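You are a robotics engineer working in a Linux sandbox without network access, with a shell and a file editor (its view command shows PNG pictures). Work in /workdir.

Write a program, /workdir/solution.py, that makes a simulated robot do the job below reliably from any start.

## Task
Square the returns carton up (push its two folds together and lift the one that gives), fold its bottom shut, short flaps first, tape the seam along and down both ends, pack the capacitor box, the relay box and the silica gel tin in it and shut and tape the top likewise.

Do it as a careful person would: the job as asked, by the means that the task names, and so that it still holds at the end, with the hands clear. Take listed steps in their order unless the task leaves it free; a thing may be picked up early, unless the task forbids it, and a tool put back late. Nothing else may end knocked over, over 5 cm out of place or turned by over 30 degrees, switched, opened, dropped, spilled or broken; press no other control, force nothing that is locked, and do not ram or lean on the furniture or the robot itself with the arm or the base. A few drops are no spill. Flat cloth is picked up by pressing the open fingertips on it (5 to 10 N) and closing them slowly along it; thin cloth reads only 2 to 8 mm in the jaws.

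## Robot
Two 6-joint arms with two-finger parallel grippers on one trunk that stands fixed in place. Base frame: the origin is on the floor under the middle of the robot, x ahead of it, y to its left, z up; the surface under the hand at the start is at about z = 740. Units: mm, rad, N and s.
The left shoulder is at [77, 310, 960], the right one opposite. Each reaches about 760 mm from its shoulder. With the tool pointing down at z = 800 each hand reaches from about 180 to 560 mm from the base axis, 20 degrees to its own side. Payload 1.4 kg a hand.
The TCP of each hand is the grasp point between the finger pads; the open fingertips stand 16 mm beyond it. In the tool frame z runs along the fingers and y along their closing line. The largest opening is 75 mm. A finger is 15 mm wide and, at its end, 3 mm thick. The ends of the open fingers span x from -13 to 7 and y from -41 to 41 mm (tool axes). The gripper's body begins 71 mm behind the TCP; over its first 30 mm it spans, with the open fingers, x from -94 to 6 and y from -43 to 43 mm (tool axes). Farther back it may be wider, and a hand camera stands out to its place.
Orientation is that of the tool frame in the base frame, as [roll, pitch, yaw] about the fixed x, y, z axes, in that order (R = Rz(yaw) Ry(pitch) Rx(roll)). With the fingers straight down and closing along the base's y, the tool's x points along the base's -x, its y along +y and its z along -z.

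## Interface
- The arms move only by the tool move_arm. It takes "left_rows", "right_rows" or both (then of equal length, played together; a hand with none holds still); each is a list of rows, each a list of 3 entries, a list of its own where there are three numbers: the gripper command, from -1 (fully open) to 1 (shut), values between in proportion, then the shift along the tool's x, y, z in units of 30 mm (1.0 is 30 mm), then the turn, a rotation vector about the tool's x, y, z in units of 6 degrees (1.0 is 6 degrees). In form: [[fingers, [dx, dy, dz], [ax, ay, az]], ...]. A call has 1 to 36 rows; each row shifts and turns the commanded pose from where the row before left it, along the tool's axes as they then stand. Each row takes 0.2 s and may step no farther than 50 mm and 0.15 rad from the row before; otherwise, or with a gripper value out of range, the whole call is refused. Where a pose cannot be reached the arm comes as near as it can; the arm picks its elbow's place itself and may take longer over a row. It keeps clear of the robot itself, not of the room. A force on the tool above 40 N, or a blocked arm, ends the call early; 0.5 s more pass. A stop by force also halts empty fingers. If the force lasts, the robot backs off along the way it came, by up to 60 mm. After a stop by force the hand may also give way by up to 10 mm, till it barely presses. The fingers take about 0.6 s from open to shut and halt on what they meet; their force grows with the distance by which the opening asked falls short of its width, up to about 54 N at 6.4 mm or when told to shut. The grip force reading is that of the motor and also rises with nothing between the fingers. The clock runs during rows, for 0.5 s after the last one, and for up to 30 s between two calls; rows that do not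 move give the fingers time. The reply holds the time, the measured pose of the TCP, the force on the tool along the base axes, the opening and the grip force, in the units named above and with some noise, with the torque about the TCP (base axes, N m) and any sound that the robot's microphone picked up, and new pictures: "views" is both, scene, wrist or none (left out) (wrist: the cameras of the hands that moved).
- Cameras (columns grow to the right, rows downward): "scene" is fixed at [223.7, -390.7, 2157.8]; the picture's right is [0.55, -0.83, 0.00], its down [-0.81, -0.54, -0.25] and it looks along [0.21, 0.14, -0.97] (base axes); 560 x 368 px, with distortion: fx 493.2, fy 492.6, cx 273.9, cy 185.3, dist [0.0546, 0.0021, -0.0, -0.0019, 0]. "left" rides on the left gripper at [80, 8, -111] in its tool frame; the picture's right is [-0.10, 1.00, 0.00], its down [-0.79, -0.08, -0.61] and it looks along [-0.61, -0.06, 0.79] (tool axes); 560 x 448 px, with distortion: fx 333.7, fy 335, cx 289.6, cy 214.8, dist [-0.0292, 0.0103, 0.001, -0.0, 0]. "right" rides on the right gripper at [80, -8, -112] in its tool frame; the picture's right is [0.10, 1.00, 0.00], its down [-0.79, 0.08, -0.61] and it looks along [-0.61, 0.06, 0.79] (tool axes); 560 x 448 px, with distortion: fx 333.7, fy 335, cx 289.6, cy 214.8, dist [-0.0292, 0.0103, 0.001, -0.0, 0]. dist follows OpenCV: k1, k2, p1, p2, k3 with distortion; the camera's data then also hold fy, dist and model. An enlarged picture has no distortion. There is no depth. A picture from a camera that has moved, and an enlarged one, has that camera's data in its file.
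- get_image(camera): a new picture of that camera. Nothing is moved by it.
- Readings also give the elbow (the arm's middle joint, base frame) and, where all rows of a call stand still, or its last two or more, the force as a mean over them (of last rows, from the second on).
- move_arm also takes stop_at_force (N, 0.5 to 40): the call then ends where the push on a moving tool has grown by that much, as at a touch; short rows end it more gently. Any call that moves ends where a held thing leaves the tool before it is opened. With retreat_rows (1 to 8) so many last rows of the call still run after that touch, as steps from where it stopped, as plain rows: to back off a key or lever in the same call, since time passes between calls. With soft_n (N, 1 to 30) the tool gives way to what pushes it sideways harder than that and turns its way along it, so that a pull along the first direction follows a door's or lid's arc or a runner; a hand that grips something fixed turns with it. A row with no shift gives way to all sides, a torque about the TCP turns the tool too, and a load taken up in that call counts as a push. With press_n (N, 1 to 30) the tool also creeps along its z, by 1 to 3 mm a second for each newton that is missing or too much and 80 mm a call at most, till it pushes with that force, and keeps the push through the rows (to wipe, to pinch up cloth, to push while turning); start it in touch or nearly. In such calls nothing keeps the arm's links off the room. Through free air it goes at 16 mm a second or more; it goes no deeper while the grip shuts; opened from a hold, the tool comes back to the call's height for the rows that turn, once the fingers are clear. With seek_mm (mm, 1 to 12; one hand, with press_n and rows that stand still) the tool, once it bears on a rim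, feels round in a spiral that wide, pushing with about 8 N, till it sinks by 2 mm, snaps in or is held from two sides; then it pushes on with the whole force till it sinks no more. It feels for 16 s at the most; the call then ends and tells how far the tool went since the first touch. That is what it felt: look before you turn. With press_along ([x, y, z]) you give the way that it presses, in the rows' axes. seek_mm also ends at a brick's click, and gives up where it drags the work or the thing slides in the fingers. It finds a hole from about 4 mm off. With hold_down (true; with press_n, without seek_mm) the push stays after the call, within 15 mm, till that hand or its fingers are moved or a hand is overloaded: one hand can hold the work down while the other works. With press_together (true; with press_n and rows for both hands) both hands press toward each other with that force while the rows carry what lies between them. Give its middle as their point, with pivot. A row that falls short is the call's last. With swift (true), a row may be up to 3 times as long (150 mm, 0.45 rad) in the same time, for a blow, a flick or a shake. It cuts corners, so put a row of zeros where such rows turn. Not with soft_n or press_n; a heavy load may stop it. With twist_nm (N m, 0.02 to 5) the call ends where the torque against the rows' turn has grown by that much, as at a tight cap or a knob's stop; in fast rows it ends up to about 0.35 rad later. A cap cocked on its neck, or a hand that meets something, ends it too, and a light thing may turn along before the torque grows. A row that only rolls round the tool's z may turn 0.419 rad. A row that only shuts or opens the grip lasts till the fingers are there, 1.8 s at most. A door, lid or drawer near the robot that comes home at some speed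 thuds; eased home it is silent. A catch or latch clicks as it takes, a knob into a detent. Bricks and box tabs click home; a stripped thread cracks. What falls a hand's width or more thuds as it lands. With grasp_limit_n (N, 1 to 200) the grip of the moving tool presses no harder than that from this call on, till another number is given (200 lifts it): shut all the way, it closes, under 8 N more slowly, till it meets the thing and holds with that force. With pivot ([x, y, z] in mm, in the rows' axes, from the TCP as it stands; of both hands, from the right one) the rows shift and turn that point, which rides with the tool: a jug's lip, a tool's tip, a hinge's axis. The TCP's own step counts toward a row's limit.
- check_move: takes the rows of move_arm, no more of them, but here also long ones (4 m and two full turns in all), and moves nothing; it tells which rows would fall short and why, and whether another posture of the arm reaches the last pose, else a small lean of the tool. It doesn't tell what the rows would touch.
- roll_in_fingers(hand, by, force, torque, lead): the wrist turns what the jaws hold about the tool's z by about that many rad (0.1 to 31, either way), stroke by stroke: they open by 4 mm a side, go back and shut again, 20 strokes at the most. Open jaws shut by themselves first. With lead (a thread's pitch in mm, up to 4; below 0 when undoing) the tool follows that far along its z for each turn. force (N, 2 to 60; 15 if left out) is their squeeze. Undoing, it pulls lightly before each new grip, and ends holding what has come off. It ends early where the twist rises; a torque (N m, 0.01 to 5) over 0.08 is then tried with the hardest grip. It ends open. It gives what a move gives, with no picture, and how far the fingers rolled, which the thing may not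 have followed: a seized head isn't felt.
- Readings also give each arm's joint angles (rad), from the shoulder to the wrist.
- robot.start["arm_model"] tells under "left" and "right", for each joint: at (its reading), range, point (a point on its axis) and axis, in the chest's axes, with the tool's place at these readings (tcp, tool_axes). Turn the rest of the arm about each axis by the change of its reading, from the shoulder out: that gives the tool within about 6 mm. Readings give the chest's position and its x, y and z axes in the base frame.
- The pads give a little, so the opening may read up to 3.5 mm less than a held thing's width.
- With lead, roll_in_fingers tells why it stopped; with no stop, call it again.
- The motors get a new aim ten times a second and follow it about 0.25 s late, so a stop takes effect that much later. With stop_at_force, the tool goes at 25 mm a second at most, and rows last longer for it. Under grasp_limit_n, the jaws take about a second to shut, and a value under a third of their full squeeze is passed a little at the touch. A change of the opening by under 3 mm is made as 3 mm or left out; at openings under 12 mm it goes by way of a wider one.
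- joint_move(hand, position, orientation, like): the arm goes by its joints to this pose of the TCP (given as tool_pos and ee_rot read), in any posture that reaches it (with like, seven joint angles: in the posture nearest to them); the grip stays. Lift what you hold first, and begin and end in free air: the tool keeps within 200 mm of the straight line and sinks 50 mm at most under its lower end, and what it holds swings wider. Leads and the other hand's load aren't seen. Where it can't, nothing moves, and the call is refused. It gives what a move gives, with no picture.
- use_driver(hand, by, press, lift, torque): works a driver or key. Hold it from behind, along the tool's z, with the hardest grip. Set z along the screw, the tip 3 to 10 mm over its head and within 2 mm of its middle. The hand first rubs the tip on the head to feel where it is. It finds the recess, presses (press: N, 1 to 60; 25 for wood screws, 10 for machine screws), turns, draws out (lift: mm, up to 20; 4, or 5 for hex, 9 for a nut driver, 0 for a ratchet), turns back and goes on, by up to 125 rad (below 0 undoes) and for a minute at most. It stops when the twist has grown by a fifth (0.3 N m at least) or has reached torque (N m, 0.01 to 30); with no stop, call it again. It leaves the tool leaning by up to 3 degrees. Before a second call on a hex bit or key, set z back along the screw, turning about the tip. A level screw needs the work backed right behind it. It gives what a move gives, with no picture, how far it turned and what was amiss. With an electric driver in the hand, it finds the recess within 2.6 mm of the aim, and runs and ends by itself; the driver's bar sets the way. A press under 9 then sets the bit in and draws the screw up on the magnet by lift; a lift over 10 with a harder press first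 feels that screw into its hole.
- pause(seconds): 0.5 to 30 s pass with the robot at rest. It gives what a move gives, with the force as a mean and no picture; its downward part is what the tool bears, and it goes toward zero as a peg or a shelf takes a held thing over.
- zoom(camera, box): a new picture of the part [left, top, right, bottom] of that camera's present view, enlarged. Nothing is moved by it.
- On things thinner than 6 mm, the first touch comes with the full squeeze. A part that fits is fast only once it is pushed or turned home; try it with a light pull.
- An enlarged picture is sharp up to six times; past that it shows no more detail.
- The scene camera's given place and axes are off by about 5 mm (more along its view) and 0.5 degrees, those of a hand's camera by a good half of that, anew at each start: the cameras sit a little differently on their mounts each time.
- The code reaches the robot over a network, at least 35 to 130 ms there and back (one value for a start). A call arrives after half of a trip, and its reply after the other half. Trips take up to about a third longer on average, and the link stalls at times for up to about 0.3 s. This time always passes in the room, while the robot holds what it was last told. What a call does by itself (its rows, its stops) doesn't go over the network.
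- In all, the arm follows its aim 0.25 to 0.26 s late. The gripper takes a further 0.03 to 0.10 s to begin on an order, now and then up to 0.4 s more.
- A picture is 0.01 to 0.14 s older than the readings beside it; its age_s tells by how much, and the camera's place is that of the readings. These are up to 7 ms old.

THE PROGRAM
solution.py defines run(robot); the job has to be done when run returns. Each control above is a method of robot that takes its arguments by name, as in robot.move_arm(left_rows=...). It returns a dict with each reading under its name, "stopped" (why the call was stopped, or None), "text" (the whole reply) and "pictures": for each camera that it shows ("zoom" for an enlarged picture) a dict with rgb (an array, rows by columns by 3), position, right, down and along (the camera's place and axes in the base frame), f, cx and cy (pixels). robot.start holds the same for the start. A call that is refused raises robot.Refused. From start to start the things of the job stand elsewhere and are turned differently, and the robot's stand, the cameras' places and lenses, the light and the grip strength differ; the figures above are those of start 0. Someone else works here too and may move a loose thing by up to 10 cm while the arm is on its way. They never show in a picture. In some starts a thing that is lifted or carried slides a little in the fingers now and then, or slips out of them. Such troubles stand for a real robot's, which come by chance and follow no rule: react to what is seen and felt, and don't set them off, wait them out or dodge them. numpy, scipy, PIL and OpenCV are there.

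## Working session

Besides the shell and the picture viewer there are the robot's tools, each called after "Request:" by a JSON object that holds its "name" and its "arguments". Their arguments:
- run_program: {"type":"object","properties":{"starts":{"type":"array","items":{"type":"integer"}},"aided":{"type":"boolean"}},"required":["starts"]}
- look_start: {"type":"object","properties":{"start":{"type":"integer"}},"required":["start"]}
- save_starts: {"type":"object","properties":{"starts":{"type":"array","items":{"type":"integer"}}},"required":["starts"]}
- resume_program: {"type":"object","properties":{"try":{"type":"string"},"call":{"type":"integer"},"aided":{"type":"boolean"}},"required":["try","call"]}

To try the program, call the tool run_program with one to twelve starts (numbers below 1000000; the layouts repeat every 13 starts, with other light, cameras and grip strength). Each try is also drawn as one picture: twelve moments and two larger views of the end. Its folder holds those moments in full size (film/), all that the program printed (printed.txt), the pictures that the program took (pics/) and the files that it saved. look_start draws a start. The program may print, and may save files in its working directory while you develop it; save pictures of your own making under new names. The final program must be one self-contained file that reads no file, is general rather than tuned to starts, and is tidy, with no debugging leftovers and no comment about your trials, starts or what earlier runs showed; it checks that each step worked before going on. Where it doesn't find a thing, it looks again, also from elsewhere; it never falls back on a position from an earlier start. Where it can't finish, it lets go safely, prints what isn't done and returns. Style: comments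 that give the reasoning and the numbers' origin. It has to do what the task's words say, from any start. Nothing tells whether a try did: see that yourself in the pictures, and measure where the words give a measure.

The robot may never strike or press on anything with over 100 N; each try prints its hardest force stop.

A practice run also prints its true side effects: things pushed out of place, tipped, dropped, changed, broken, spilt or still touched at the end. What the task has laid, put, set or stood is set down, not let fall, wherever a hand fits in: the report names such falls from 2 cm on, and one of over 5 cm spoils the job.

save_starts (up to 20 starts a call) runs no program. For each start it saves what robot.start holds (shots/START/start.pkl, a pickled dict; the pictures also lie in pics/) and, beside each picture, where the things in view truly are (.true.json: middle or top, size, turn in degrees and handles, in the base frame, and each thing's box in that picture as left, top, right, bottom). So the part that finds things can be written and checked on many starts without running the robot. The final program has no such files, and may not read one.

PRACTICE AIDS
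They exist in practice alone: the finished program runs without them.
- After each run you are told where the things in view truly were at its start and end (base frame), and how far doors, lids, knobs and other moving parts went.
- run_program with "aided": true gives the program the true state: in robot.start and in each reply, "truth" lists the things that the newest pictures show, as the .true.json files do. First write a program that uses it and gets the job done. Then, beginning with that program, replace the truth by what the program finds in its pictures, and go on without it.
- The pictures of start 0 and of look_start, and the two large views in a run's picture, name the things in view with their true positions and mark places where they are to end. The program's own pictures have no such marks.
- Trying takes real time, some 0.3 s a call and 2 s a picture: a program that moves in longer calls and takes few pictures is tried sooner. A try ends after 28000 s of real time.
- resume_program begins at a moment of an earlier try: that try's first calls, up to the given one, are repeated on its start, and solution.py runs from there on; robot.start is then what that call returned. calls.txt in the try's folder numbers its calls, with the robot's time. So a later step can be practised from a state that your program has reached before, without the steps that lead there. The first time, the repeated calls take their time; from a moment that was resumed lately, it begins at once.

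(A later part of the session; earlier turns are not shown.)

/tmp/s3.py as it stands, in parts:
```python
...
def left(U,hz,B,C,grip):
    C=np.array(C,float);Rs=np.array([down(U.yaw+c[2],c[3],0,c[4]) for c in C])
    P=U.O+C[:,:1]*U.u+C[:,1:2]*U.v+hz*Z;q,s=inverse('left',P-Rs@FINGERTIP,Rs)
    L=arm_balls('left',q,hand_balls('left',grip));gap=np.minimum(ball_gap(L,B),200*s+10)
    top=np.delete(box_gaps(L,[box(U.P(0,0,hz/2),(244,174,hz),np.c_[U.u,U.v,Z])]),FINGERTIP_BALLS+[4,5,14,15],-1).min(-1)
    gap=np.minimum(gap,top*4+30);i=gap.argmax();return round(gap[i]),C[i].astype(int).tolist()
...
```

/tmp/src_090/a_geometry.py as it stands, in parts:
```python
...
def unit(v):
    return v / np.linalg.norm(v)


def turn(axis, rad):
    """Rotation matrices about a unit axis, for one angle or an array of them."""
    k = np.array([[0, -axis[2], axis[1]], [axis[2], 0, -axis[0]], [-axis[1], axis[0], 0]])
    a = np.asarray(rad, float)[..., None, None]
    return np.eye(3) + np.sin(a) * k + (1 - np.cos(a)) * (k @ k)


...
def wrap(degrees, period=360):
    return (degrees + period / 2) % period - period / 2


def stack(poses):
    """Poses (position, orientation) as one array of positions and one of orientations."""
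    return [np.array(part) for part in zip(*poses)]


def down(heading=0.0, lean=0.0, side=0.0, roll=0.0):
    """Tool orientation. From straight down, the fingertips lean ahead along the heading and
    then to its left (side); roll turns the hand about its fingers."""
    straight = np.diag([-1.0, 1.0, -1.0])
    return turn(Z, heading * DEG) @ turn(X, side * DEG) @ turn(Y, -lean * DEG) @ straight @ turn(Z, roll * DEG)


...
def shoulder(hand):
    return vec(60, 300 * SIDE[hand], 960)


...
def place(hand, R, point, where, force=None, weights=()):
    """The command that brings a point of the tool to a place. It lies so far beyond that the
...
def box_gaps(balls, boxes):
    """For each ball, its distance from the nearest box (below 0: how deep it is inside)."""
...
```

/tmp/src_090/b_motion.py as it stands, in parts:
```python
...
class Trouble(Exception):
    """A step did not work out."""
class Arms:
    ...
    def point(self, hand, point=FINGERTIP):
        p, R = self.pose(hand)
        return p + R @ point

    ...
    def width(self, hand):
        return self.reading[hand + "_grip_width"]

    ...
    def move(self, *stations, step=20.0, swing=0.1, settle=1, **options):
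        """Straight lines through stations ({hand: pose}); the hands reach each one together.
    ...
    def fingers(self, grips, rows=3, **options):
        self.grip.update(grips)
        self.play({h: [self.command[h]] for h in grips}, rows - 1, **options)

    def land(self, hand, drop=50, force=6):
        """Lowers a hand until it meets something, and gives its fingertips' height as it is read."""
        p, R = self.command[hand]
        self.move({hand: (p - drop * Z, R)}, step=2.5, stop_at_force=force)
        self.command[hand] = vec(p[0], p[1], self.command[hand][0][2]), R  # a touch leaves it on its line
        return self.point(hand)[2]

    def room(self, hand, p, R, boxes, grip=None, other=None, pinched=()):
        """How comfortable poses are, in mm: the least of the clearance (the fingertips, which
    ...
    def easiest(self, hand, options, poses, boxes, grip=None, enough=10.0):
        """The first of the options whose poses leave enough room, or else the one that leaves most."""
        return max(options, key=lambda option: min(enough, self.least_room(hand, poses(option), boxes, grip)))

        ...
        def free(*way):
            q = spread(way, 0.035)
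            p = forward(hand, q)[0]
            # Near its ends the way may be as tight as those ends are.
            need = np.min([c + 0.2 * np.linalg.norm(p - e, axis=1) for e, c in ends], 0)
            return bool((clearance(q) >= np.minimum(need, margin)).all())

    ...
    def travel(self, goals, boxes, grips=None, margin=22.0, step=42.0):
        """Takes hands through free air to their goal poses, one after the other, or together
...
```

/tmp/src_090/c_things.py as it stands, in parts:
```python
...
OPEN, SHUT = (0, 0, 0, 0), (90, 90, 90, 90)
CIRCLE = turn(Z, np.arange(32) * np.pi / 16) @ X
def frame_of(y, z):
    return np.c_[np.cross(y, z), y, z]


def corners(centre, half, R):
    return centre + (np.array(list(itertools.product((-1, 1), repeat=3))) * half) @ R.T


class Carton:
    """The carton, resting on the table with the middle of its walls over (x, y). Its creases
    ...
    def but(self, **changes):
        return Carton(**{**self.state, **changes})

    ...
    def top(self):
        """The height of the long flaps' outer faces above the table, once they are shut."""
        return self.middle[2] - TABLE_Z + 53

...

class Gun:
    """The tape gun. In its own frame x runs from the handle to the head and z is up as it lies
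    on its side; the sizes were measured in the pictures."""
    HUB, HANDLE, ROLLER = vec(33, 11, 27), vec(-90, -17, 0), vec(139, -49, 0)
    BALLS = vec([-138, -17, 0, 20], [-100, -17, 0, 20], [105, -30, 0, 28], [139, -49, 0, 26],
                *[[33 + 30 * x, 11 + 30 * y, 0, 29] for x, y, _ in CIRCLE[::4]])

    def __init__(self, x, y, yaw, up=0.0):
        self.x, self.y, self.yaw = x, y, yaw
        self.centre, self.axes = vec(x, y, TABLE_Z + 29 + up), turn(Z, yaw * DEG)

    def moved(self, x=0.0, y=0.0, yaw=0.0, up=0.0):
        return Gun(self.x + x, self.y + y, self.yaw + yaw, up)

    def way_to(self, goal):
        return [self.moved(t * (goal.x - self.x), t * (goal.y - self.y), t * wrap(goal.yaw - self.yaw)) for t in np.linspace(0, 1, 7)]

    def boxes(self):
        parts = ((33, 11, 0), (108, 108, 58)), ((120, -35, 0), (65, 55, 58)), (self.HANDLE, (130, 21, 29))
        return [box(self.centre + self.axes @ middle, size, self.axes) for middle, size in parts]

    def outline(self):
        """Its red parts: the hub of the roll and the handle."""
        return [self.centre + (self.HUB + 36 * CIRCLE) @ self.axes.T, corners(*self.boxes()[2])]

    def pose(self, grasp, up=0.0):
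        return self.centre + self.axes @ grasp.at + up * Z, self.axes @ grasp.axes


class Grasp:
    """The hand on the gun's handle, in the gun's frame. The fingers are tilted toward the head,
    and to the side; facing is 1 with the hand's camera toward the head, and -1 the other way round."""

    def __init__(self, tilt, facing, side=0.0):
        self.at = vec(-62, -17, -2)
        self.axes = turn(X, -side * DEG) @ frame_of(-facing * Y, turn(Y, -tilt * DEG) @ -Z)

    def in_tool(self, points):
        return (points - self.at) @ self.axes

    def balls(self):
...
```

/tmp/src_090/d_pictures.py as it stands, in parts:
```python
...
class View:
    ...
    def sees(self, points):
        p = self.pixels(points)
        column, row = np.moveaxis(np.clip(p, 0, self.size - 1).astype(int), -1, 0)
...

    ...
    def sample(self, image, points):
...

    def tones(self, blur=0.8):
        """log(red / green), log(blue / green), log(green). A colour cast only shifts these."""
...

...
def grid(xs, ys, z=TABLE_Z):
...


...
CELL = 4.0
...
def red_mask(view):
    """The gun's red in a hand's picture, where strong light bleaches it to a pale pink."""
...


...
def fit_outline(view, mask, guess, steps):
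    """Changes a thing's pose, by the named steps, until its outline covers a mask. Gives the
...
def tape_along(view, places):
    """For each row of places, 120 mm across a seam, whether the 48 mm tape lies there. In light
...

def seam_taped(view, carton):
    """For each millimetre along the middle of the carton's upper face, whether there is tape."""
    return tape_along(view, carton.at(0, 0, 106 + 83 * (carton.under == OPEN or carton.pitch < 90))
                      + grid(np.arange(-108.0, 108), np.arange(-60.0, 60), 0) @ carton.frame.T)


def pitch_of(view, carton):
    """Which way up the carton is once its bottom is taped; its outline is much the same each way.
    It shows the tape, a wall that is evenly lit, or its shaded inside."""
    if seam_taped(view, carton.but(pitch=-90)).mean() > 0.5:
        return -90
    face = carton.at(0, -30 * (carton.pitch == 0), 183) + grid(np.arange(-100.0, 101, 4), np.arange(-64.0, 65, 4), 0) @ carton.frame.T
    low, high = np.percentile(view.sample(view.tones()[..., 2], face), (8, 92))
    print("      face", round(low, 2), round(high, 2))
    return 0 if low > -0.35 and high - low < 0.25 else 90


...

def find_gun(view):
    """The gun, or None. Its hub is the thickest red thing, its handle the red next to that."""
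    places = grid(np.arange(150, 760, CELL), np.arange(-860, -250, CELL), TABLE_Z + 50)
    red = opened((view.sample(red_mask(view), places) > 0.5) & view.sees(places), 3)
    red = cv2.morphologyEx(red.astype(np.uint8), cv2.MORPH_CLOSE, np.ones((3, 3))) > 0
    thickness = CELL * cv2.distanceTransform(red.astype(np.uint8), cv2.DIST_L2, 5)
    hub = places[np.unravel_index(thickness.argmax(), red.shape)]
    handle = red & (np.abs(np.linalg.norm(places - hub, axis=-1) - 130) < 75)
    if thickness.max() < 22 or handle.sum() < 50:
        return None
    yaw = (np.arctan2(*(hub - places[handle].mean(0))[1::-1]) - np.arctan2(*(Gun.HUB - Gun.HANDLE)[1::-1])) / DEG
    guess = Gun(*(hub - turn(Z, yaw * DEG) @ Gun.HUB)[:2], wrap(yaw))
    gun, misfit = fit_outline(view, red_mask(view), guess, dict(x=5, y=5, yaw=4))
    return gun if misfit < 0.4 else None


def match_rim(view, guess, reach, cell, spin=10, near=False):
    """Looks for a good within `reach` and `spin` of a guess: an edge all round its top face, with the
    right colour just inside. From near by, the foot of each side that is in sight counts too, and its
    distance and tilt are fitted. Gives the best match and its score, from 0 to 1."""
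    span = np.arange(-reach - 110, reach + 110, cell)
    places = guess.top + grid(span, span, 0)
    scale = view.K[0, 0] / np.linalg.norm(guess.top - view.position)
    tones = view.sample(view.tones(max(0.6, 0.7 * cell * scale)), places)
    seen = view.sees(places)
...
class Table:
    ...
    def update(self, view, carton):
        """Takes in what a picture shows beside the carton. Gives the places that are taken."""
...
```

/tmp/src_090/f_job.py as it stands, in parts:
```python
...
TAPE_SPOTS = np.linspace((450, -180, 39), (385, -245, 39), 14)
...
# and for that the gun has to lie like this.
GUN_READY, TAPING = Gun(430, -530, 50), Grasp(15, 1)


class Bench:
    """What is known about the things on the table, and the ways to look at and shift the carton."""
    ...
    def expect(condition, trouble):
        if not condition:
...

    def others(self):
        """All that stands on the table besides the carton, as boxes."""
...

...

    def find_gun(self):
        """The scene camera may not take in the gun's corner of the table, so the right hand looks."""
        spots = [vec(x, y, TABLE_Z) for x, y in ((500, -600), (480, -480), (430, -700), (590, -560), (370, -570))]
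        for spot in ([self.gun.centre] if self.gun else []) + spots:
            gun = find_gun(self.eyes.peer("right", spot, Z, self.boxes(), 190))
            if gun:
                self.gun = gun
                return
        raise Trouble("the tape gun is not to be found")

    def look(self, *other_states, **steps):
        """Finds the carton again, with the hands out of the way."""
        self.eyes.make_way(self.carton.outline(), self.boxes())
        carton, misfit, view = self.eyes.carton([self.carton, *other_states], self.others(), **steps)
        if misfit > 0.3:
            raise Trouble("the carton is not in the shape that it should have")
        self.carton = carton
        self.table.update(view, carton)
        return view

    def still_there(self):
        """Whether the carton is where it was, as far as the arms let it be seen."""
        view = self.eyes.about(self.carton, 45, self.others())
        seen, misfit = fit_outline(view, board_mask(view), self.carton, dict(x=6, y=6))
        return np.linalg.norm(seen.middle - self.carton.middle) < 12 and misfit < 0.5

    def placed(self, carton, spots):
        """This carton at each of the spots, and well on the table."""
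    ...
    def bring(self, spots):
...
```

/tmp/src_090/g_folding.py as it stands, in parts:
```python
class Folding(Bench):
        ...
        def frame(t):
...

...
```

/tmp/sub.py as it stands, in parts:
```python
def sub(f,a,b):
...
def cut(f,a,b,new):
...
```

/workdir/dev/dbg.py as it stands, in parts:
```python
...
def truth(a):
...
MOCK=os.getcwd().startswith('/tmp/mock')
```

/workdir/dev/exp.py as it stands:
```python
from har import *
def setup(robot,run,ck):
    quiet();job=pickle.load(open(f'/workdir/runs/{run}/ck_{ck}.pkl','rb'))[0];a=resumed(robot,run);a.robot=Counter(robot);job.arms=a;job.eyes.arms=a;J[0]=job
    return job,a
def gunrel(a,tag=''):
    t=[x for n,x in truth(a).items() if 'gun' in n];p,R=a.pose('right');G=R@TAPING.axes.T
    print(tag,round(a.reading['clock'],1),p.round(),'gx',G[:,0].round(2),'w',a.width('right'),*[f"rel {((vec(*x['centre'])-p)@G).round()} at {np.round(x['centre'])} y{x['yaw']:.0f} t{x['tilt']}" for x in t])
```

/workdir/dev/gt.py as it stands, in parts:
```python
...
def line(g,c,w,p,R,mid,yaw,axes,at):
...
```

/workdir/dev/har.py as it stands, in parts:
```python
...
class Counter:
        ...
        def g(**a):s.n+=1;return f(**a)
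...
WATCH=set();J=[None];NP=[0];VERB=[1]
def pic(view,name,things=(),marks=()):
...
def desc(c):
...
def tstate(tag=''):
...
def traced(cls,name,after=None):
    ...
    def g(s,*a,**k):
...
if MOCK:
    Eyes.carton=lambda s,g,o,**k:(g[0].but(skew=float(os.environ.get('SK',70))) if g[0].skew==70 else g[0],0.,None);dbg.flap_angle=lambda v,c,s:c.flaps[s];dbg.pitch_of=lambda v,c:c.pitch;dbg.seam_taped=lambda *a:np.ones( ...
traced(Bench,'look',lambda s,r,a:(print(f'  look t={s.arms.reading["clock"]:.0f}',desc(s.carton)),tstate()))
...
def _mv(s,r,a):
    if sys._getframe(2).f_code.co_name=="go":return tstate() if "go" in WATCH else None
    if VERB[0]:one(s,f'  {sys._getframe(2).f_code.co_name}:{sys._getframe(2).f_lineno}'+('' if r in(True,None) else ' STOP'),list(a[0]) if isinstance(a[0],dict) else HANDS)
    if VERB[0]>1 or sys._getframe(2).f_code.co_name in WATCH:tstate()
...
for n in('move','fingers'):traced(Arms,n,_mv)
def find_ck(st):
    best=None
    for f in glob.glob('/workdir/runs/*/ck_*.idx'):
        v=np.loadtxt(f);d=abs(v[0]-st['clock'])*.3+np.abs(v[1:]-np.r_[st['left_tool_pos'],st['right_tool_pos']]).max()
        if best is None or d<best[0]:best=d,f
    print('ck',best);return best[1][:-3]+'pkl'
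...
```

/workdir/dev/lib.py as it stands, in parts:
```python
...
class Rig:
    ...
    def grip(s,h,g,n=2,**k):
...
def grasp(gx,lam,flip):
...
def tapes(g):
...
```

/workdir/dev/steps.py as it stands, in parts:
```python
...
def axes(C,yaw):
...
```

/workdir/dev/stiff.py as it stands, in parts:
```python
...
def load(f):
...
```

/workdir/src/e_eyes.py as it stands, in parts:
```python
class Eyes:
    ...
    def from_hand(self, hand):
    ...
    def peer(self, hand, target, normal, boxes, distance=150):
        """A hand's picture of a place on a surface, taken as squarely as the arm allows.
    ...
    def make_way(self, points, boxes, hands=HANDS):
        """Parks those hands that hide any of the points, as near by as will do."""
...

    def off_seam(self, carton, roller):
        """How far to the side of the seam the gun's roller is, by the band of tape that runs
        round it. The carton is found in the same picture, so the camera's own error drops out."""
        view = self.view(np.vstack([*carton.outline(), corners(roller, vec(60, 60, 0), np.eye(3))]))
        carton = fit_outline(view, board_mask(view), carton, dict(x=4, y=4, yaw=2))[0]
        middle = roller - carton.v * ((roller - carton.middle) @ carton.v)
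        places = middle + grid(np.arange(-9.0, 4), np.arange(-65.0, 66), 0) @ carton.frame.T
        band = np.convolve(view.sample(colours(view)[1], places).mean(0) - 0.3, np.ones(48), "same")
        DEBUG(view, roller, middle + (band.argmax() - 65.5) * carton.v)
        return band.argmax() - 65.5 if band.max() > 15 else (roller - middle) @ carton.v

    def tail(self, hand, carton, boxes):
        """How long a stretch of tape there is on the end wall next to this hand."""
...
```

View /tmp/a.png

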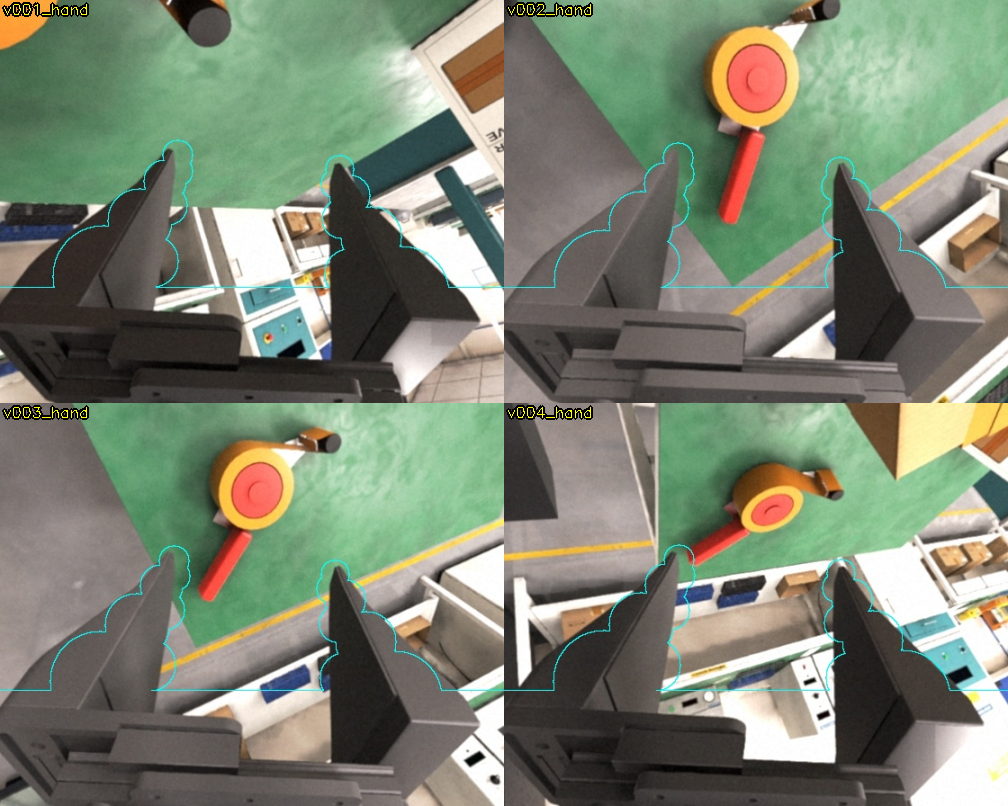

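```bash
cd /workdir; cat > /tmp/e1.py <<'E'
import sys;sys.path.insert(0,'dev')
from sub import *
cut('c_things.py','class Gun:',None,'''class Gun:
    """The tape gun. In its own frame x runs from the handle to the head and z is up as it lies on its
    side plate; the sizes were measured in the pictures. Plate up (side = -1), it is its mirror image."""
    HUB, HANDLE, ROLLER = vec(33, 11, 27), vec(-90, -17, 0), vec(139, -49, 0)
    BALLS = vec([-138, -17, 0, 20], [-100, -17, 0, 20], [105, -30, 0, 28], [139, -49, 0, 26],
                *[[33 + 30 * x, 11 + 30 * y, 0, 29] for x, y, _ in CIRCLE[::4]])

    def __init__(self, x, y, yaw, side=1, up=0.0):
        self.x, self.y, self.yaw, self.side = x, y, yaw, side
        self.centre, self.axes = vec(x, y, TABLE_Z + 29 + up), turn(Z, yaw * DEG)

    def at(self, points):
        return self.centre + (points * vec(1, self.side, 1)) @ self.axes.T

    def moved(self, x=0.0, y=0.0, yaw=0.0, up=0.0):
        return Gun(self.x + x, self.y + y, self.yaw + yaw, self.side, up)

    def near(self, other, mm, degrees):
        return self.side == other.side and np.linalg.norm(other.centre - self.centre) < mm and abs(wrap(other.yaw - self.yaw)) < degrees

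    def way_to(self, goal):
        return [self.moved(t * (goal.x - self.x), t * (goal.y - self.y), t * wrap(goal.yaw - self.yaw)) for t in np.linspace(0, 1, 7)]

    def boxes(self):
        parts = ((33, 11, 0), (108, 108, 58)), ((120, -35, 0), (65, 55, 58)), (self.HANDLE, (130, 21, 29))
        return [box(self.at(middle), size, self.axes) for middle, size in parts]

    def outline(self):
        """Its red parts: the hub of the roll, most of which the plate may cover, and the handle."""
        hub = self.HUB + 36 * CIRCLE
        return [self.at(hub if self.side > 0 else hub[hub[:, 1] > 24]), corners(*self.boxes()[2])]

    def pose(self, grasp, up=0.0):
        return self.at(grasp.at) + up * Z, self.axes @ grasp.axes


class Grasp:
    """The hand on the gun's handle, in the gun's frame. The fingers are tilted toward the head,
    and to the side; facing is 1 with the hand's camera toward the head, and -1 the other way round."""

    def __init__(self, tilt, facing, side=0.0, along=-62):
        self.at = vec(along, -17, -2)
        self.axes = turn(X, -side * DEG) @ frame_of(-facing * Y, turn(Y, -tilt * DEG) @ -Z)

    def in_tool(self, points):
        return (points - self.at) @ self.axes

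    def balls(self):
        return np.c_[self.in_tool(Gun.BALLS[:, :3]), Gun.BALLS[:, 3]]
''')
cut('d_pictures.py','def find_gun(view):','def match_rim','''def match_gun(view):
    """The gun that best fits the red in a picture, either way up, and its misfit."""
    places = grid(np.arange(100, 1000, CELL), np.arange(-950, 200, CELL), TABLE_Z + 48)
    red = red_mask(view)
    votes = np.float32(np.where(view.sample(red, places) > 0.5, 1, -0.6) * view.sees(places))
    fits = []
    for side in (1, -1):
        matches = []
        for yaw in range(-180, 180, 10):
            shape = np.zeros((81, 81), np.float32)
            for part in Gun(0, 0, yaw, side).outline():
                cv2.fillConvexPoly(shape, cv2.convexHull(np.int32(part[:, 1::-1] / CELL + 40.5)), 1)
            _, score, _, (j, i) = cv2.minMaxLoc(cv2.filter2D(votes, -1, shape, borderType=cv2.BORDER_CONSTANT))
            matches.append((score, *places[i, j, :2], yaw))
        fits.append(fit_outline(view, red, Gun(*max(matches)[1:], side), dict(x=5, y=5, yaw=4)))
    return min(fits, key=lambda fit: fit[1])


''')
sub('d_pictures.py','''def seam_taped(view, carton):
    """For each millimetre along the middle of the carton's upper face, whether there is tape."""
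    return tape_along(view, carton.at(0, 0, 106 + 83 * (carton.under == OPEN or carton.pitch < 90))
                      + grid(np.arange(-108.0, 108), np.arange(-60.0, 60), 0) @ carton.frame.T)
''','''def seam_places(carton):
    """A row of places across the middle of the carton's upper face for each millimetre along it."""
    height = 106 + 83 * (carton.under == OPEN or carton.pitch < 90)
    return carton.at(0, 0, height) + grid(np.arange(-108.0, 108), np.arange(-60.0, 60), 0) @ carton.frame.T


def seam_taped(view, carton):
    """Whether tape covers all the seam. Glare can bleach a part of it to the colour of the board,
    but where tape is missing the seam shows as a line that is darker by some 0.5."""
    places = seam_places(carton)
    taped, light = tape_along(view, places), view.sample(view.tones()[..., 2], places)
    no_line = light[:, 42:78].min(1) > np.median(light, 1) - 0.17
    return taped.mean() > 0.3 and (taped | no_line).mean() > 0.95
''')
sub('d_pictures.py',"if seam_taped(view, carton.but(pitch=-90)).mean() > 0.5:","if tape_along(view, seam_places(carton.but(pitch=-90))).mean() > 0.3:")
sub('f_job.py','''GUN_READY, TAPING = Gun(430, -530, 50), Grasp(15, 1)
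''','''GUN_READY, TAPING = Gun(430, -530, 50), Grasp(15, 1)
# Where the arm reaches all the way as it turns the gun over, end over end.
FLIP_FROM, FLIP_TO = Gun(440, -630, 85, -1), Gun(450, -530, 35)
''')
cut('f_job.py','    def find_gun(self):','    def look(self','''    def find_gun(self):
        """The scene camera may not take in the gun's corner of the table, so the right hand looks: first
        where the gun was, then farther out, where it may have fallen. Any glimpse of it is followed up."""
        places = (500, -560), (680, -560), (720, -400), (450, -690), (370, -520), (780, -680), (650, -200)
        spots = [self.gun.centre] * bool(self.gun) + [vec(x, y, TABLE_Z) for x, y in places]
        boxes = self.boxes() + [box((600, -600, TABLE_Z), (700, 500, 130))]

        def glimpses():
            for spot in spots:
                yield spot
                if spot is spots[1]:
                    gun, misfit = match_gun(self.eyes.view())
                    yield from [gun.centre] * int(misfit < 1)

        for spot in glimpses():
            for _ in range(3):
                view = self.eyes.peer("right", spot, Z, boxes, 250)
                gun, misfit = match_gun(view)
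                if misfit < 0.4 and np.linalg.norm(gun.centre - spot) < 130 and all(view.sees(part).mean() > 0.45 for part in gun.outline()):
                    self.gun = gun
                    return
                if misfit > 1:
                    break
                spot = gun.centre
        raise Trouble("the tape gun is not to be found")

''')
sub('e_eyes.py','''    def off_seam(self, carton, roller):
        """How far to the side of the seam the gun's roller is, by the band of tape that runs
        round it. The carton is found in the same picture, so the camera's own error drops out."""''','''    def off_seam(self, carton, roller):
        """The carton, and how far to the side of its seam the gun's roller is, by the band of tape that
        runs round it. Both are found in the same picture, so the camera's own error drops out."""''')
sub('e_eyes.py',"return band.argmax() - 65.5 if band.max() > 15 else (roller - middle) @ carton.v","return carton, band.argmax() - 65.5 if band.max() > 15 else (roller - middle) @ carton.v")
open('src/h_taping.py','w').write('''

class Strip:
    """Lays one strip of tape, with the gun in the right hand. Stations are (u, height, swing): the place of
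    the roller's axis from the middle of the carton's top, and how far the handle leans to the left.
    The roller's radius is 12 mm."""
    ROLLER = TAPING.in_tool(Gun.ROLLER)
    WEIGHTS = (TAPING.in_tool(vec(15, -8, 0)), 4), (vec(-44, 0, -70), 4)  # the gun and the hand
    # Tape sticks within some 13 mm of the seam and from 4 N on. Where it does not, these are tried: (aside, harder).
    SEARCH = (-10, 0.6), (10, 0.6), (-20, 1.0), (20, 1.0), (0, 1.6)

    def __init__(self, job, carton):
        self.job, self.arms, self.carton = job, job.arms, carton
        self.error = vec(0, 0, 0)  # where the roller is read to be, less where it is on the carton
        self.trim = self.free = vec(0, 0, 0)  # what the command needs beyond that; what it needs in free air

    def pose(self, u, height, swing, force=0 * X):
        carton = self.carton
        R = carton.frame @ turn(Y, -swing * DEG) @ np.c_[-Z, X, -Y] @ TAPING.axes
        where = carton.at(*(vec(u, 0, carton.top() + height) + self.error + self.trim))
        return place("right", R, self.ROLLER, where, carton.frame @ force, self.WEIGHTS)

    def read(self):
        carton = self.carton
        return (self.arms.point("right", self.ROLLER) - carton.at(0, 0, carton.top())) @ carton.frame

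    def go(self, *stations, step=8):
        """Gives by how much the roller falls short of the last station."""
        self.arms.move(*[{"right": self.pose(*station)} for station in stations], step=step, settle=2)
        self.job.mind_gun()
        u, height = stations[-1][:2]
        return vec(u, 0, height) + self.error - self.read()

    def lift(self, *stations, step=8):
        """Goes on through free air."""
        self.trim = vec(self.free[0], self.trim[1], self.free[2])
        self.go(*stations, step=step)

    def press(self, normal, newtons, station, pull=1.2):
        """Goes to a station on a face, against the tape's pull. The soft wrist trails and strays, which is made
        up for as it goes. Returns False if the roller has dropped off the face."""
        short = self.go((*station, -newtons * normal + pull * np.cross(normal, Y)))
        depth = short @ normal
        if depth > 10 and pull > 0 and not MOCK:
            return False
        self.job.expect(MOCK or np.abs(short).max() < 40, "the roller has lost its way on the carton")
        self.trim = np.clip(self.trim + vec(0.5, 0.8, 0.5) * (short - depth * normal), -25, 25)
        self.error -= 0.7 * depth * normal * (not MOCK)
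        return True

    def roll(self, normal, newtons, stations):
        """Rolls along a face. While the tape sticks, it is heard to rip off the roll every 20 mm; where it falls
        silent, the roller goes back and tries anew. Gives where the face ended under it, if it did."""
        sounds, search, aside, harder = self.arms.sounds, list(self.SEARCH), 0, 0
        heard, i, mark = 0, 1, self.read()
        while i < len(stations):
            rips, before = sounds.count("rip"), self.read()
            if not self.press(normal, newtons + harder, stations[i]):
                return before
            if sounds.count("rip") > rips or MOCK:
                if i > heard + 1 and aside:
                    search, aside = list(self.SEARCH), 0
                heard, mark = max(i, heard), self.read()
            elif np.linalg.norm(self.read() - mark) > 27 and search:
                by, harder = search.pop(0)
                i = max(heard - 1, 0)
                u, height, swing = stations[i]
                here = self.read() - self.error + 14 * normal
                self.lift((here[0], here[2], swing))
                self.error[1] += by - aside
                aside = by
                self.go((u + 14 * normal[0], height + 14 * normal[2], swing))
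                self.touch_down(normal, newtons + harder, stations[i])
                mark = self.read()
            i += 1

    def touch_down(self, normal, newtons, station):
        for share in (0.7, 1):
            self.press(normal, share * newtons, station, pull=0)

    def first_part(self, boxes):
        """Up the right end and along the seam to near its middle."""
        self.arms.travel({"right": self.pose(172, -66, -8)}, boxes)
        self.trim = self.free = self.go((172, -68, -8))
        self.carton, aside = self.job.eyes.off_seam(self.carton, self.arms.point("right", self.ROLLER))
        self.error[1] = self.read()[1] - aside
        self.job.expect(abs(self.error[1]) < 32, "the tape gun has turned in the fingers")
        self.go((146, -68, -8))
        # Much more than 5 N would push the carton from under the left hand.
        self.touch_down(X, 4.8, (136, -68, -8))
        self.roll(X, 4.8, [(136, height, -8) for height in range(-68, -7, 12)])
        self.lift((134, 10, -6, -2.5 * X), (126, 22, -3, -1.5 * X), (112, 23, 0, -1.2 * X))
        self.touch_down(Z, 5, (112, 12, 2))
        self.job.expect(self.roll(Z, 5, [(112, 12, 2)] + [(u, 12, 8) for u in (90, 68, 46, 25)]) is None, "the roller has left the carton")
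        self.press(Z, 6, (25, 12, 8), pull=-0.5)

    def second_part(self):
        """On along the seam and down the left end."""
        way = [(u, 12, np.interp(u, (-112, 0), (52, 12))) for u in (25, 0, -25, -50, -72, -94, *range(-112, -190, -10))]
        # The roller drops off the far edge when its axis is 4 to 14 mm beyond, which tells where that edge is.
        edge = vec(-129, 0, 0) if MOCK else self.roll(Z, 5, way)
        self.job.expect(edge is not None and abs(edge[0] + 129) < 50, "the roller has left the carton")
        self.error[0] = edge[0] + 129
        self.lift((-150, -6, 52, -1.2 * Z), (-142, -8, 52, -1.2 * Z))
        self.touch_down(-X, 4.6, (-136, -9, 52))
        self.roll(-X, 4.8, [(-136, height, 52) for height in (-9, -22, -34, -46, -58, -67)])

    def break_off(self):
        """Drawn away by some 10 cm, the tape snaps."""
        u, _, height = self.read() - self.error
        if u > 0:
            self.lift((u + 25, height + 20, 0), (u + 45, 45, 5), (250, 45, 12), step=12)
        else:
            self.lift((u - 34, height + 10 + 30 * (u > -125), 45), (-215, max(height, 0) + 10, 32), (-205, 55, 22), step=12)
        return u


class Taping(Bench):
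    """Handles the tape gun."""

    def take_gun(self, grasp, newtons=200):
        arms = self.arms
        arms.travel({"right": self.gun.pose(grasp, 70)}, self.boxes(), {"right": -0.6})
        view = self.eyes.from_hand("right")
        # The camera looks along the gun at a slant, so that its height has to be fitted too.
        gun, misfit = fit_outline(view, red_mask(view), self.gun, dict(x=4, y=4, yaw=2, up=3))
        self.expect(misfit < 0.45 and gun.near(self.gun, 45, 20), "the tape gun is not where it was")
        self.gun = gun = gun.moved(up=np.clip(gun.centre[2] - TABLE_Z - 31, -2, 8))
        self.gun_home = self.gun_home or gun
        arms.move({"right": gun.pose(grasp, 50)}, step=15)
        self.expect(arms.move({"right": gun.pose(grasp, 10)}, step=5, stop_at_force=14) or MOCK, "a finger came down on the tape gun")
        arms.move({"right": gun.pose(grasp)}, step=5)
        arms.fingers({"right": 1}, 4 if newtons > 20 else 7, grasp_limit_n=newtons)
        self.mind_gun()

    def lift_gun(self, grasp):
        self.take_gun(grasp)
        self.held["right"], self.arms.load["right"] = (self.gun, grasp), grasp.balls()
        self.arms.move({"right": self.gun.pose(grasp, 28)}, step=8)
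        self.mind_gun()

    def mind_gun(self):
        self.expect(17 < self.arms.width("right") < 27, "the tape gun is not in the hand")  # its handle is 21 mm thick

    def put_gun(self, gun, grasp):
        arms = self.arms
        arms.move({"right": gun.pose(grasp, -3)}, step=5)
        arms.fingers({"right": -0.6})
        self.held.pop("right", None)
        arms.load["right"], self.gun = NOTHING, gun
        arms.move({"right": gun.pose(grasp, 70)})

    def flip_gun(self):
        """Pinched lightly by the end of its handle, the gun pivots between the pads. It is raised on its head until
        it hangs, and laid down the other way. The hand turns with it, which takes it past the upright."""
        def arc(gun, facing, lying, hanging):
            head = gun.at(vec(150, -17, -2))
            return [{"right": (head + 286 * (np.sin(a) * Z - np.cos(a) * gun.axes[:, 0]) + up * Z,
                               gun.axes @ Grasp(np.interp(a, (0, np.pi / 2), (lying, hanging)), facing).axes)}
                    for a, up in zip(np.linspace(0, np.pi / 2, 7), (0, 0, 0, 0, 0, 4, 14))]

        self.take_gun(Grasp(-15, -1, along=-136), 11)
        self.arms.move(*arc(self.gun, -1, -15, 0), step=14)
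        self.mind_gun()
        lying = arc(FLIP_TO, 1, 20, 38)[::-1]
        turned = self.arms.command["right"][0], FLIP_TO.axes @ Grasp(0, 1).axes
        self.arms.move({"right": turned}, *lying, step=12)
        self.put_gun(FLIP_TO, Grasp(20, 1, along=-136))

    def drag_gun(self):
        """Where the handle is out of reach, the fingertips press on the roll and draw the gun nearer."""
        arms, hub = self.arms, self.gun.at(Gun.HUB)
        way = GUN_READY.at(Gun.HUB) - hub
        way *= min(1, 170 / np.linalg.norm(way))
        bearing = np.arctan2(*(hub - shoulder("right"))[1::-1]) / DEG
        options = list(itertools.product((0, 20, 38), range(20, 81, 10), (90, -90, 45, -45, 0)))

        def poses(option, up=0.0):
            inward, lean, roll = option
            return [tip("right", down(bearing, lean, 0, roll), hub + inward * unit(way) + share * way + (height + up) * Z, -force * Z)
                    for share, height, force in ((0, 35, 0), (0, 0, 0), (0, 0, 10), (1, 0, 10), (1, 0, -5), (1, 40, -5))]

        option = arms.easiest("right", options, lambda option: poses(option)[:2], self.boxes(), 1, 3)
        arms.travel({"right": poses(option)[0]}, self.boxes(), {"right": 1})
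        up = arms.land("right", 60) - hub[2]
        print("   grip", option, up)
        if up > -20:
            arms.move(*[{"right": pose} for pose in poses(option, up)[2:]], step=10)

    def carry_gun(self, goal):
        """Moves the gun to a goal, lying on its side and just clear of the table. Where one grasp does not reach
        all the way, the gun is set down and taken anew. After a fall it may have to be drawn nearer or turned over."""
        options = vec(*itertools.product(range(-45, 46, 15), (-1, 1), range(-20, 21, 10)))
        for _ in range(9):
            gun = self.gun
            if gun.near(goal, 25, 10):
                return
            if gun.near(FLIP_FROM, 25, 10):
                self.flip_gun()
                self.find_gun()
                continue
            # Where the plate is up, it covers the root of the handle.
            grasps = [Grasp(*option, -62 if gun.side > 0 else -88) for option in options]
            way, boxes = gun.way_to(goal if gun.side > 0 else FLIP_FROM), self.table.tall + self.carton.boxes()
            gaps = [box_gaps((place.at(Gun.BALLS[:, :3]), Gun.BALLS[:, 3]), boxes).min() for place in way]
            rooms = [self.arms.room("right", *stack(place.pose(grasp, up) for grasp in grasps), boxes + place.boxes()[:2], -0.6)
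                     .clip(max=gap - min(gaps[0], 0) + 12) for place, gap in zip(way, gaps) for up in (0, 70)]
            rooms = np.minimum.accumulate(rooms)[1::2].clip(max=12)
            # The hand's camera sees the gun best when the fingers lean toward its head.
            worth = (rooms > 0) * (np.arange(len(way))[:, None] + 1) * 10 + rooms - np.abs(options - vec(25, -1, 0)) @ vec(0.05, 1, 0.2)
            last, best = np.unravel_index(worth.argmax(), worth.shape)
            print("   grip", options[best], last, rooms[last, best])
            if last and rooms[last, best] > 0:
                self.lift_gun(grasps[best])
                self.arms.move(*[{"right": place.pose(grasps[best], 28)} for place in self.gun.way_to(way[last])], step=15)
                self.mind_gun()
                self.put_gun(way[last], grasps[best])
            else:
                self.drag_gun()
                self.find_gun()
        raise Trouble("the tape gun cannot be brought to its place")

    def return_gun(self):
        self.carry_gun(self.gun_home)
        self.find_gun()
        self.expect(self.gun.near(self.gun_home, 32, 15), "the tape gun is not back in its place")

    def taped(self):
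        """Whether tape covers the seam and runs down both ends. A full tail is 60 mm long;
        those of the top run into those of the bottom."""
        seam = seam_taped(self.look(), self.carton)
        tails = [self.eyes.tail(hand, self.carton, self.boxes()) for hand in HANDS]
        print("      taped", seam, tails)
        return MOCK or seam and min(tails) > (88 if self.carton.under == SHUT else 44)

    def hold_down(self, place, orientations, grip, stations):
        """The left hand presses on the carton's top, through stations (height, force). It gives the poses
        that take it off again. The soft wrist gives way at a slant, so the command has to move along that
        slant while the force grows or wanes; else the fingertips would take the carton along."""
        arms, carton = self.arms, self.carton

        def poses(R, top=carton.at(*place, carton.top()), stations=stations):
            return [tip("left", R, top + height * Z, -force * Z) for height, force in stations]

        R = arms.easiest("left", orientations, poses, [], grip, 5)
        return poses(R), lambda: poses(R, arms.point("left"), ((0, -6), (45, -6)))

    def tape(self):
        """The left hand presses the long flaps shut, astride the seam, while the right one tapes. Once the
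        tape holds them, it leaves the seam to the roller and holds the carton down beside it."""
        arms, shut = self.arms, self.carton.flaps == SHUT
        if shut and self.taped():
            return
        self.bring(TAPE_SPOTS)
        self.carry_gun(GUN_READY)
        carton = self.carton
        stations = ((50, -9), (4, -9), (4, 20)) if shut else ((85, 0), (45, 0), (20, 6), (5, 16), (2, 20))
        astride, leave = self.hold_down((-35, 0), [down(carton.yaw - 90, lean) for lean in (44, 50, 56, 62)], -1, stations)
        arms.travel({"left": astride[0]}, self.boxes(), {"left": -0.25 if shut else -1})
        self.expect(self.still_there(), "the carton has been moved")
        arms.move(*[{"left": pose} for pose in astride[1:-1]], step=6)
        arms.grip["left"] = -0.25  # nearer to the seam, the fingertips have more leverage
        arms.move({"left": astride[-1]}, step=3, settle=2)
        height = arms.point("left")[2] - TABLE_Z - carton.top()
        self.expect(MOCK or -12 < height < 17 and self.still_there(20), "the flaps do not go flat")
        self.lift_gun(TAPING)
        strip, boxes = Strip(self, carton.but(flaps=SHUT)), self.others() + carton.but(flaps=SHUT).boxes()
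        rips = arms.sounds.count("rip")
        try:
            strip.first_part(boxes)
            self.expect(MOCK or arms.sounds.count("rip") > rips + 3, "the tape does not stick")
            self.carton = strip.carton
            orientations = [down(carton.yaw - 90, lean, -30) for lean in (38, 45, 52, 59)]
            beside, leave_beside = self.hold_down((-75, 66), orientations, 1, ((45, -9), (2, -9), (2, 17)))
            arms.move(*[{"left": pose} for pose in leave()], step=8)
            arms.fingers({"left": 1})
            leave = leave_beside
            arms.move(*[{"left": pose} for pose in beside], step=8, settle=2)
            strip.second_part()
        finally:
            # While the tape still joins the gun to the carton, the left hand must not let go.
            at_left = arms.width("right") > 17 and strip.break_off() <= 0
            arms.move(*[{"left": pose} for pose in leave()], step=8)
            if at_left:
                self.eyes.make_way(carton.outline(), boxes, ["left"])
                strip.go((-120, 75, 22), (40, 70, 12), (190, 45, 12), step=25)
        arms.travel({"right": self.gun.pose(TAPING, 28)}, boxes)
        self.mind_gun()
        self.put_gun(self.gun, TAPING)
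        self.expect(self.taped(), "the tape does not cover the seam and both ends")
''')
sub('f_job.py','def still_there(self):','def still_there(self, within=12):')
sub('f_job.py','self.carton.middle) < 12 and misfit','self.carton.middle) < within and misfit')
E
python3 /tmp/e1.py; grep -n "find_gun(\|seam_taped\|Gun(" src/*.py | cut -c1-120; python3 - <<'E'
s=open('/workdir/dev/har.py').read()
s=s.replace("dbg.seam_taped=lambda *a:np.ones(3)","dbg.seam_taped=lambda *a:True").replace("Eyes.off_seam=lambda *a:0","Eyes.off_seam=lambda s,c,r:(c,0)")
s=s.replace("""return tstate() if "go" in WATCH else None""","return")
s=s.replace("def find_ck(st):","""import gt,re
def _go(s,r,a):
    o='';A=s.arms
    if not MOCK and 'go' in WATCH:
        t=truth(A);g=[x for n,x in t.items() if 'gun' in n]
        if g and 'carton' in t:o=gt.line(g[0],t['carton'],{n:x['now'] for n,x in t.items() if 'now' in x},*A.pose('right'),s.carton.middle,s.carton.yaw,TAPING.axes,TAPING.at)
    I=lambda v:str(np.round(v).astype(int).tolist()).replace(' ','')
    print('     @',I(a[-1][:3]),'sh',I(r),'F',I(A.force('right')@s.carton.frame+4.5*Z),'t',I(s.trim),'e',I(s.error),'rip',A.sounds.count('rip'),re.sub(r'\\[ +','[',re.sub(' +',' ',o)))
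traced(Strip,'go',_go)
def find_ck(st):""")
open('/workdir/dev/har.py','w').write(s)
E
cat dev/mocks.sh; cat > dev/tp.sh <<'E'
#!/bin/bash
# tp.sh RUN_start: taping log
grep -E "^== (7|15) |   @ |Trying|taped|heard: (snap|thud)|stopped" runs/$1/out.txt | awk '/^== /{on=1} on' | sed -E 's/^ +@ //; s/true-read/tr/; s/roller//; s/ r[0-9]$//' | cut -c1-150
E
cat > solution.py <<'E'
import sys; sys.path.insert(0,'/workdir/dev')
from har import *
def run(robot):
    WATCH.update(['twist','flare','fold_short_flaps','bend','fold_long_flap','tape','tip_over','put_good','take_good','go']);go(robot,last=7)
E
dev/mocks.sh 090 7 106 110 2>&1 | tail -30 | cut -c1-160
```

```text
src/c_things.py:160:        return Gun(self.x + x, self.y + y, self.yaw + yaw, self.side, up)
src/d_pictures.py:191:def seam_taped(view, carton):
src/d_pictures.py:238:            for part in Gun(0, 0, yaw, side).outline():
src/d_pictures.py:242:        fits.append(fit_outline(view, red, Gun(*max(matches)[1:], side), dict(x=5, y=5, yaw=4)))
src/f_job.py:10:GUN_READY, TAPING = Gun(430, -530, 50), Grasp(15, 1)
src/f_job.py:12:FLIP_FROM, FLIP_TO = Gun(440, -630, 85, -1), Gun(450, -530, 35)
src/f_job.py:63:        self.find_gun()
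src/f_job.py:69:    def find_gun(self):
src/h_taping.py:200:                self.find_gun()
src/h_taping.py:220:                self.find_gun()
src/h_taping.py:225:        self.find_gun()
src/h_taping.py:231:        seam = seam_taped(self.look(), self.carton)
src/j_job.py:59:        self.find_gun()
#!/bin/bash
# mocks.sh RUN STEP starts... : dry runs from checkpoints
export OMP_NUM_THREADS=1; r=$1; k=$2; shift 2
for s in "$@"; do ( M=$s CK=/workdir/runs/${r}_start$s/ck_$k.pkl python3 /workdir/dev/mock.py ${LAST:-6} > /tmp/mock_$s.log 2>&1 ) & done; wait
for s in "$@"; do echo "--- $s"; grep -E "${G:-Trying|GAVE|FAILED|DONE}" /tmp/mock$s/out.txt | uniq | cut -c1-200 | sed 's/np.float64//g'; grep -E "${W:-reach|Error}" /tmp/mock_$s.log | head -8 | cut -c1-130; done
--- 106
FAILED tape the bottom AttributeError("'Gun' object has no attribute 'side'")
GAVE UP tape the bottom
AttributeError: 'Gun' object has no attribute 'side'
--- 110
FAILED tape the bottom AttributeError("'Gun' object has no attribute 'side'")
GAVE UP tape the bottom
AttributeError: 'Gun' object has no attribute 'side'
```

```bash
cd /workdir; cat > /tmp/e2.py <<'E'
import sys;sys.path.insert(0,'dev')
from sub import *
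sub('h_taping.py','''        heard, i, mark = 0, 1, self.read()''','''        heard, lost, i, mark = 0, 0, 1, self.read()''')
sub('h_taping.py','''                if i > heard + 1 and aside:
                    search, aside = list(self.SEARCH), 0
                heard, mark = max(i, heard), self.read()''','''                if i >= lost:
                    search, aside = list(self.SEARCH), 0
                heard, mark = i, self.read()''')
sub('h_taping.py','''                i = max(heard - 1, 0)
''','''                lost, i = max(lost, i), max(heard - 1, 0)
''')
sub('h_taping.py','''what it needs in free air
''','''what it needs in free air
        self.begun = False
''')
sub('h_taping.py','''        for share in (0.7, 1):
''','''        self.begun = True
        for share in (0.7, 1):
''')
sub('h_taping.py','at_left = arms.width("right") > 17 and strip.break_off() <= 0','at_left = strip.begun and arms.width("right") > 17 and strip.break_off() <= 0')
sub('h_taping.py','((50, -9), (4, -9), (4, 20)) if shut','((75, -9), (4, -9), (4, 20)) if shut')
E
python3 /tmp/e2.py; sed -i 's/^import gt,re/import gt,re;Gun.side=1/' dev/har.py; LAST=7 dev/mocks.sh 090 7 106 110 104 2>&1 | tail -30 | cut -c1-160; grep -c "@" /tmp/mock106/out.txt
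```

```text
--- 106
--- 110
--- 104
25
```

```bash
cd /workdir; cat > solution.py <<'E'
import sys; sys.path.insert(0,'/workdir/dev')
from exp import *
def G(tag):
    t=[x for n,x in truth(J[0].arms).items() if 'gun' in n];g=J[0].gun;print('GUN',tag,desc(g),g and g.side,[(x['centre'],x['yaw'],x['tilt'],x['foot_top_z']) for x in t])
def run(robot):
    job,a=setup(robot,'090_start114',7)
    job.carton=Carton(455,-180,41,flaps=SHUT);job.gun=None;a.unsure=set(HANDS)
    a.fingers({'right':-1});job.find_gun();G('found')
    job.carry_gun(Gun(440,-630,85));job.find_gun();G('from')
    traced(Arms,'move',lambda s,r,a:G('  ') if sys._getframe(3).f_code.co_name in('flip_gun','drag_gun') else 0)
    job.flip_gun();G('flipped')
    c=job.gun.centre;pic(job.eyes.peer('right',c,Z,job.boxes(),250),'hand');G('seen');job.find_gun();G('found')
    job.carry_gun(GUN_READY);G('ready')
E
```

```text
(no output)
```

Request:
{"name": "resume_program", "arguments": {"try": "090_start114", "call": 238, "aided": true}}

```text
start 114: the program crashed; ended at 557 s after 1 calls; force stops 0; side effects: none; picture: runs/096_start114/film.png
truly, at the start (base frame, mm): returns carton middle [425.0, -95.0, 742.0], turned -68.0 degrees; capacitor box middle [579.0, 131.0, 769.0], turned 138.0 degrees; returns carton inside top [383.0, -112.0, 828.0], turned -68.0 degrees; relay box middle [448.0, 200.0, 766.0], turned -92.0 degrees; silica gel tin middle [369.0, 128.0, 771.0], turned -112.0 degrees; returns carton left bottom flap middle [328.0, -96.0, 749.0], turned to 0.0 degrees (shut 90.0, open 0.0); returns carton front bottom flap middle [337.0, -130.0, 742.0], turned to 0.0 degrees (shut 90.0, open 0.0); returns carton left wall middle [412.0, -63.0, 749.0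], turned to 2.0 degrees (shut 90.0, open 0.0); returns carton back bottom flap middle [400.0, -288.0, 752.0], turned to 0.0 degrees (shut 90.0, open 0.0); returns carton left top flap middle [495.0, -30.0, 749.0], turned to 0.0 degrees (shut 90.0, open 0.0); returns carton front top flap middle [512.0, -61.0, 742.0], turned to 0.0 degrees (shut 90.0, open 0.0); returns carton back wall middle [487.0, -253.0, 752.0], turned to 178.0 degrees (shut 90.0, open 0.0); returns board middle [446.0, 200.0, 744.0], turned -92.0 degrees; returns carton back top flap middle [574.0, -219.0, 752.0], turned to 0.0 degrees (shut 90.0, open 0.0)
truly, at the end (base frame, mm): capacitor box middle [579.0, 131.0, 769.0], turned 138.0 degrees; returns carton inside top [455.0, -179.0, 921.0], turned -48.0 degrees; relay box middle [448.0, 200.0, 766.0], turned -92.0 degrees; silica gel tin middle [369.0, 128.0, 771.0], turned -112.0 degrees; red tape gun middle [432.0, -550.0, 769.0], turned 44.0 degrees; returns board middle [446.0, 200.0, 744.0], turned -92.0 degrees; returns carton front top flap middle [390.0, -237.0, 783.0], turned to -0.7 degrees (shut 90.0, open 0.0); returns carton left wall middle [375.0, -89.0, 876.0], turned to 89.3 degrees (shut 90.0, open 0.0); returns carton left bottom flap middle [403.0, -121.0, 923.0], turned to 89.9 degrees (shut 90.0, open 0.0); returns carton right bottom flap middle [508.0, -239.0, 923.0], turned to 89.9 degrees (shut 90.0, open 0.0); returns carton left top flap middle [376.0, -89.0, 787.0], turned to 0.6 degrees (shut 90.0, open 0.0); returns carton front bottom flap middle [423.0, -208.0, 927.0], turned to 90.2 degrees (shut 90.0, open 0.0); returns carton back bottom flap middle [489.0, -152.0, 928.0], turned to 88.9 degrees (shut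 90.0, open 0.0); returns carton back wall middle [522.0, -123.0, 876.0], turned to 90.7 degrees (shut 90.0, open 0.0)
truly, parts that move: returns carton left bottom flap turns from 90 (shut) to 0 (open) degrees: 0 at the start, 0 to 89.9 on the way, 89.9 at the end; returns carton front bottom flap turns from 90 (shut) to 0 (open) degrees: 0 at the start, 0 to 90.2 on the way, 90.2 at the end; returns carton left wall turns from 90 (shut) to 0 (open) degrees: 2 at the start, 2 to 89.3 on the way, 89.3 at the end; returns carton back bottom flap turns from 90 (shut) to 0 (open) degrees: 0 at the start, 0 to 88.9 on the way, 88.9 at the end; returns carton left top flap turns from 90 (shut) to 0 (open) degrees: 0 at the start, 0 to 0.6 on the way, 0.6 at the end; returns carton front top flap turns from 90 (shut) to 0 (open) degrees: 0 at the start, -0.7 to 0 on the way, -0.7 at the end; returns carton back wall turns from 90 (shut) to 0 (open) degrees: 178 at the start, 90.7 to 178 on the way, 90.7 at the end; returns carton back top flap turns from 90 (shut) to 0 (open) degrees: 0 at the start, 0 to 0 on the way, 0 at the end
Traceback (most recent call last):
  File "solution.py", line 8, in run
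    a.fingers({'right':-1});job.find_gun();G('found')
                            ~~~~~~~~~~~~^^
  File "/workdir/src/f_job.py", line 73, in find_gun
    spots = [self.gun.centre] * bool(self.gun) + [vec(x, y, TABLE_Z) for x, y in places]
             ^^^^^^^^^^^^^^^
AttributeError: 'NoneType' object has no attribute 'centre'
```

```bash
cd /workdir; grep -E "GUN|flip_gun|grip|fit|stopped|thud|Error|Trouble" runs/096_start114/out.txt | cut -c1-130; python3 dev/mont.py runs '096_start114/v*.jpg' 4 0.5
```

```text
Traceback (most recent call last):
  File "/workdir/dev/mont.py", line 17, in <module>
    cv2.imwrite('/tmp/a.png',np.vstack(rows));print(len(ims),'pics')
                             ~~~~~~~~~^^^^^^
ValueError: need at least one array to concatenate
```

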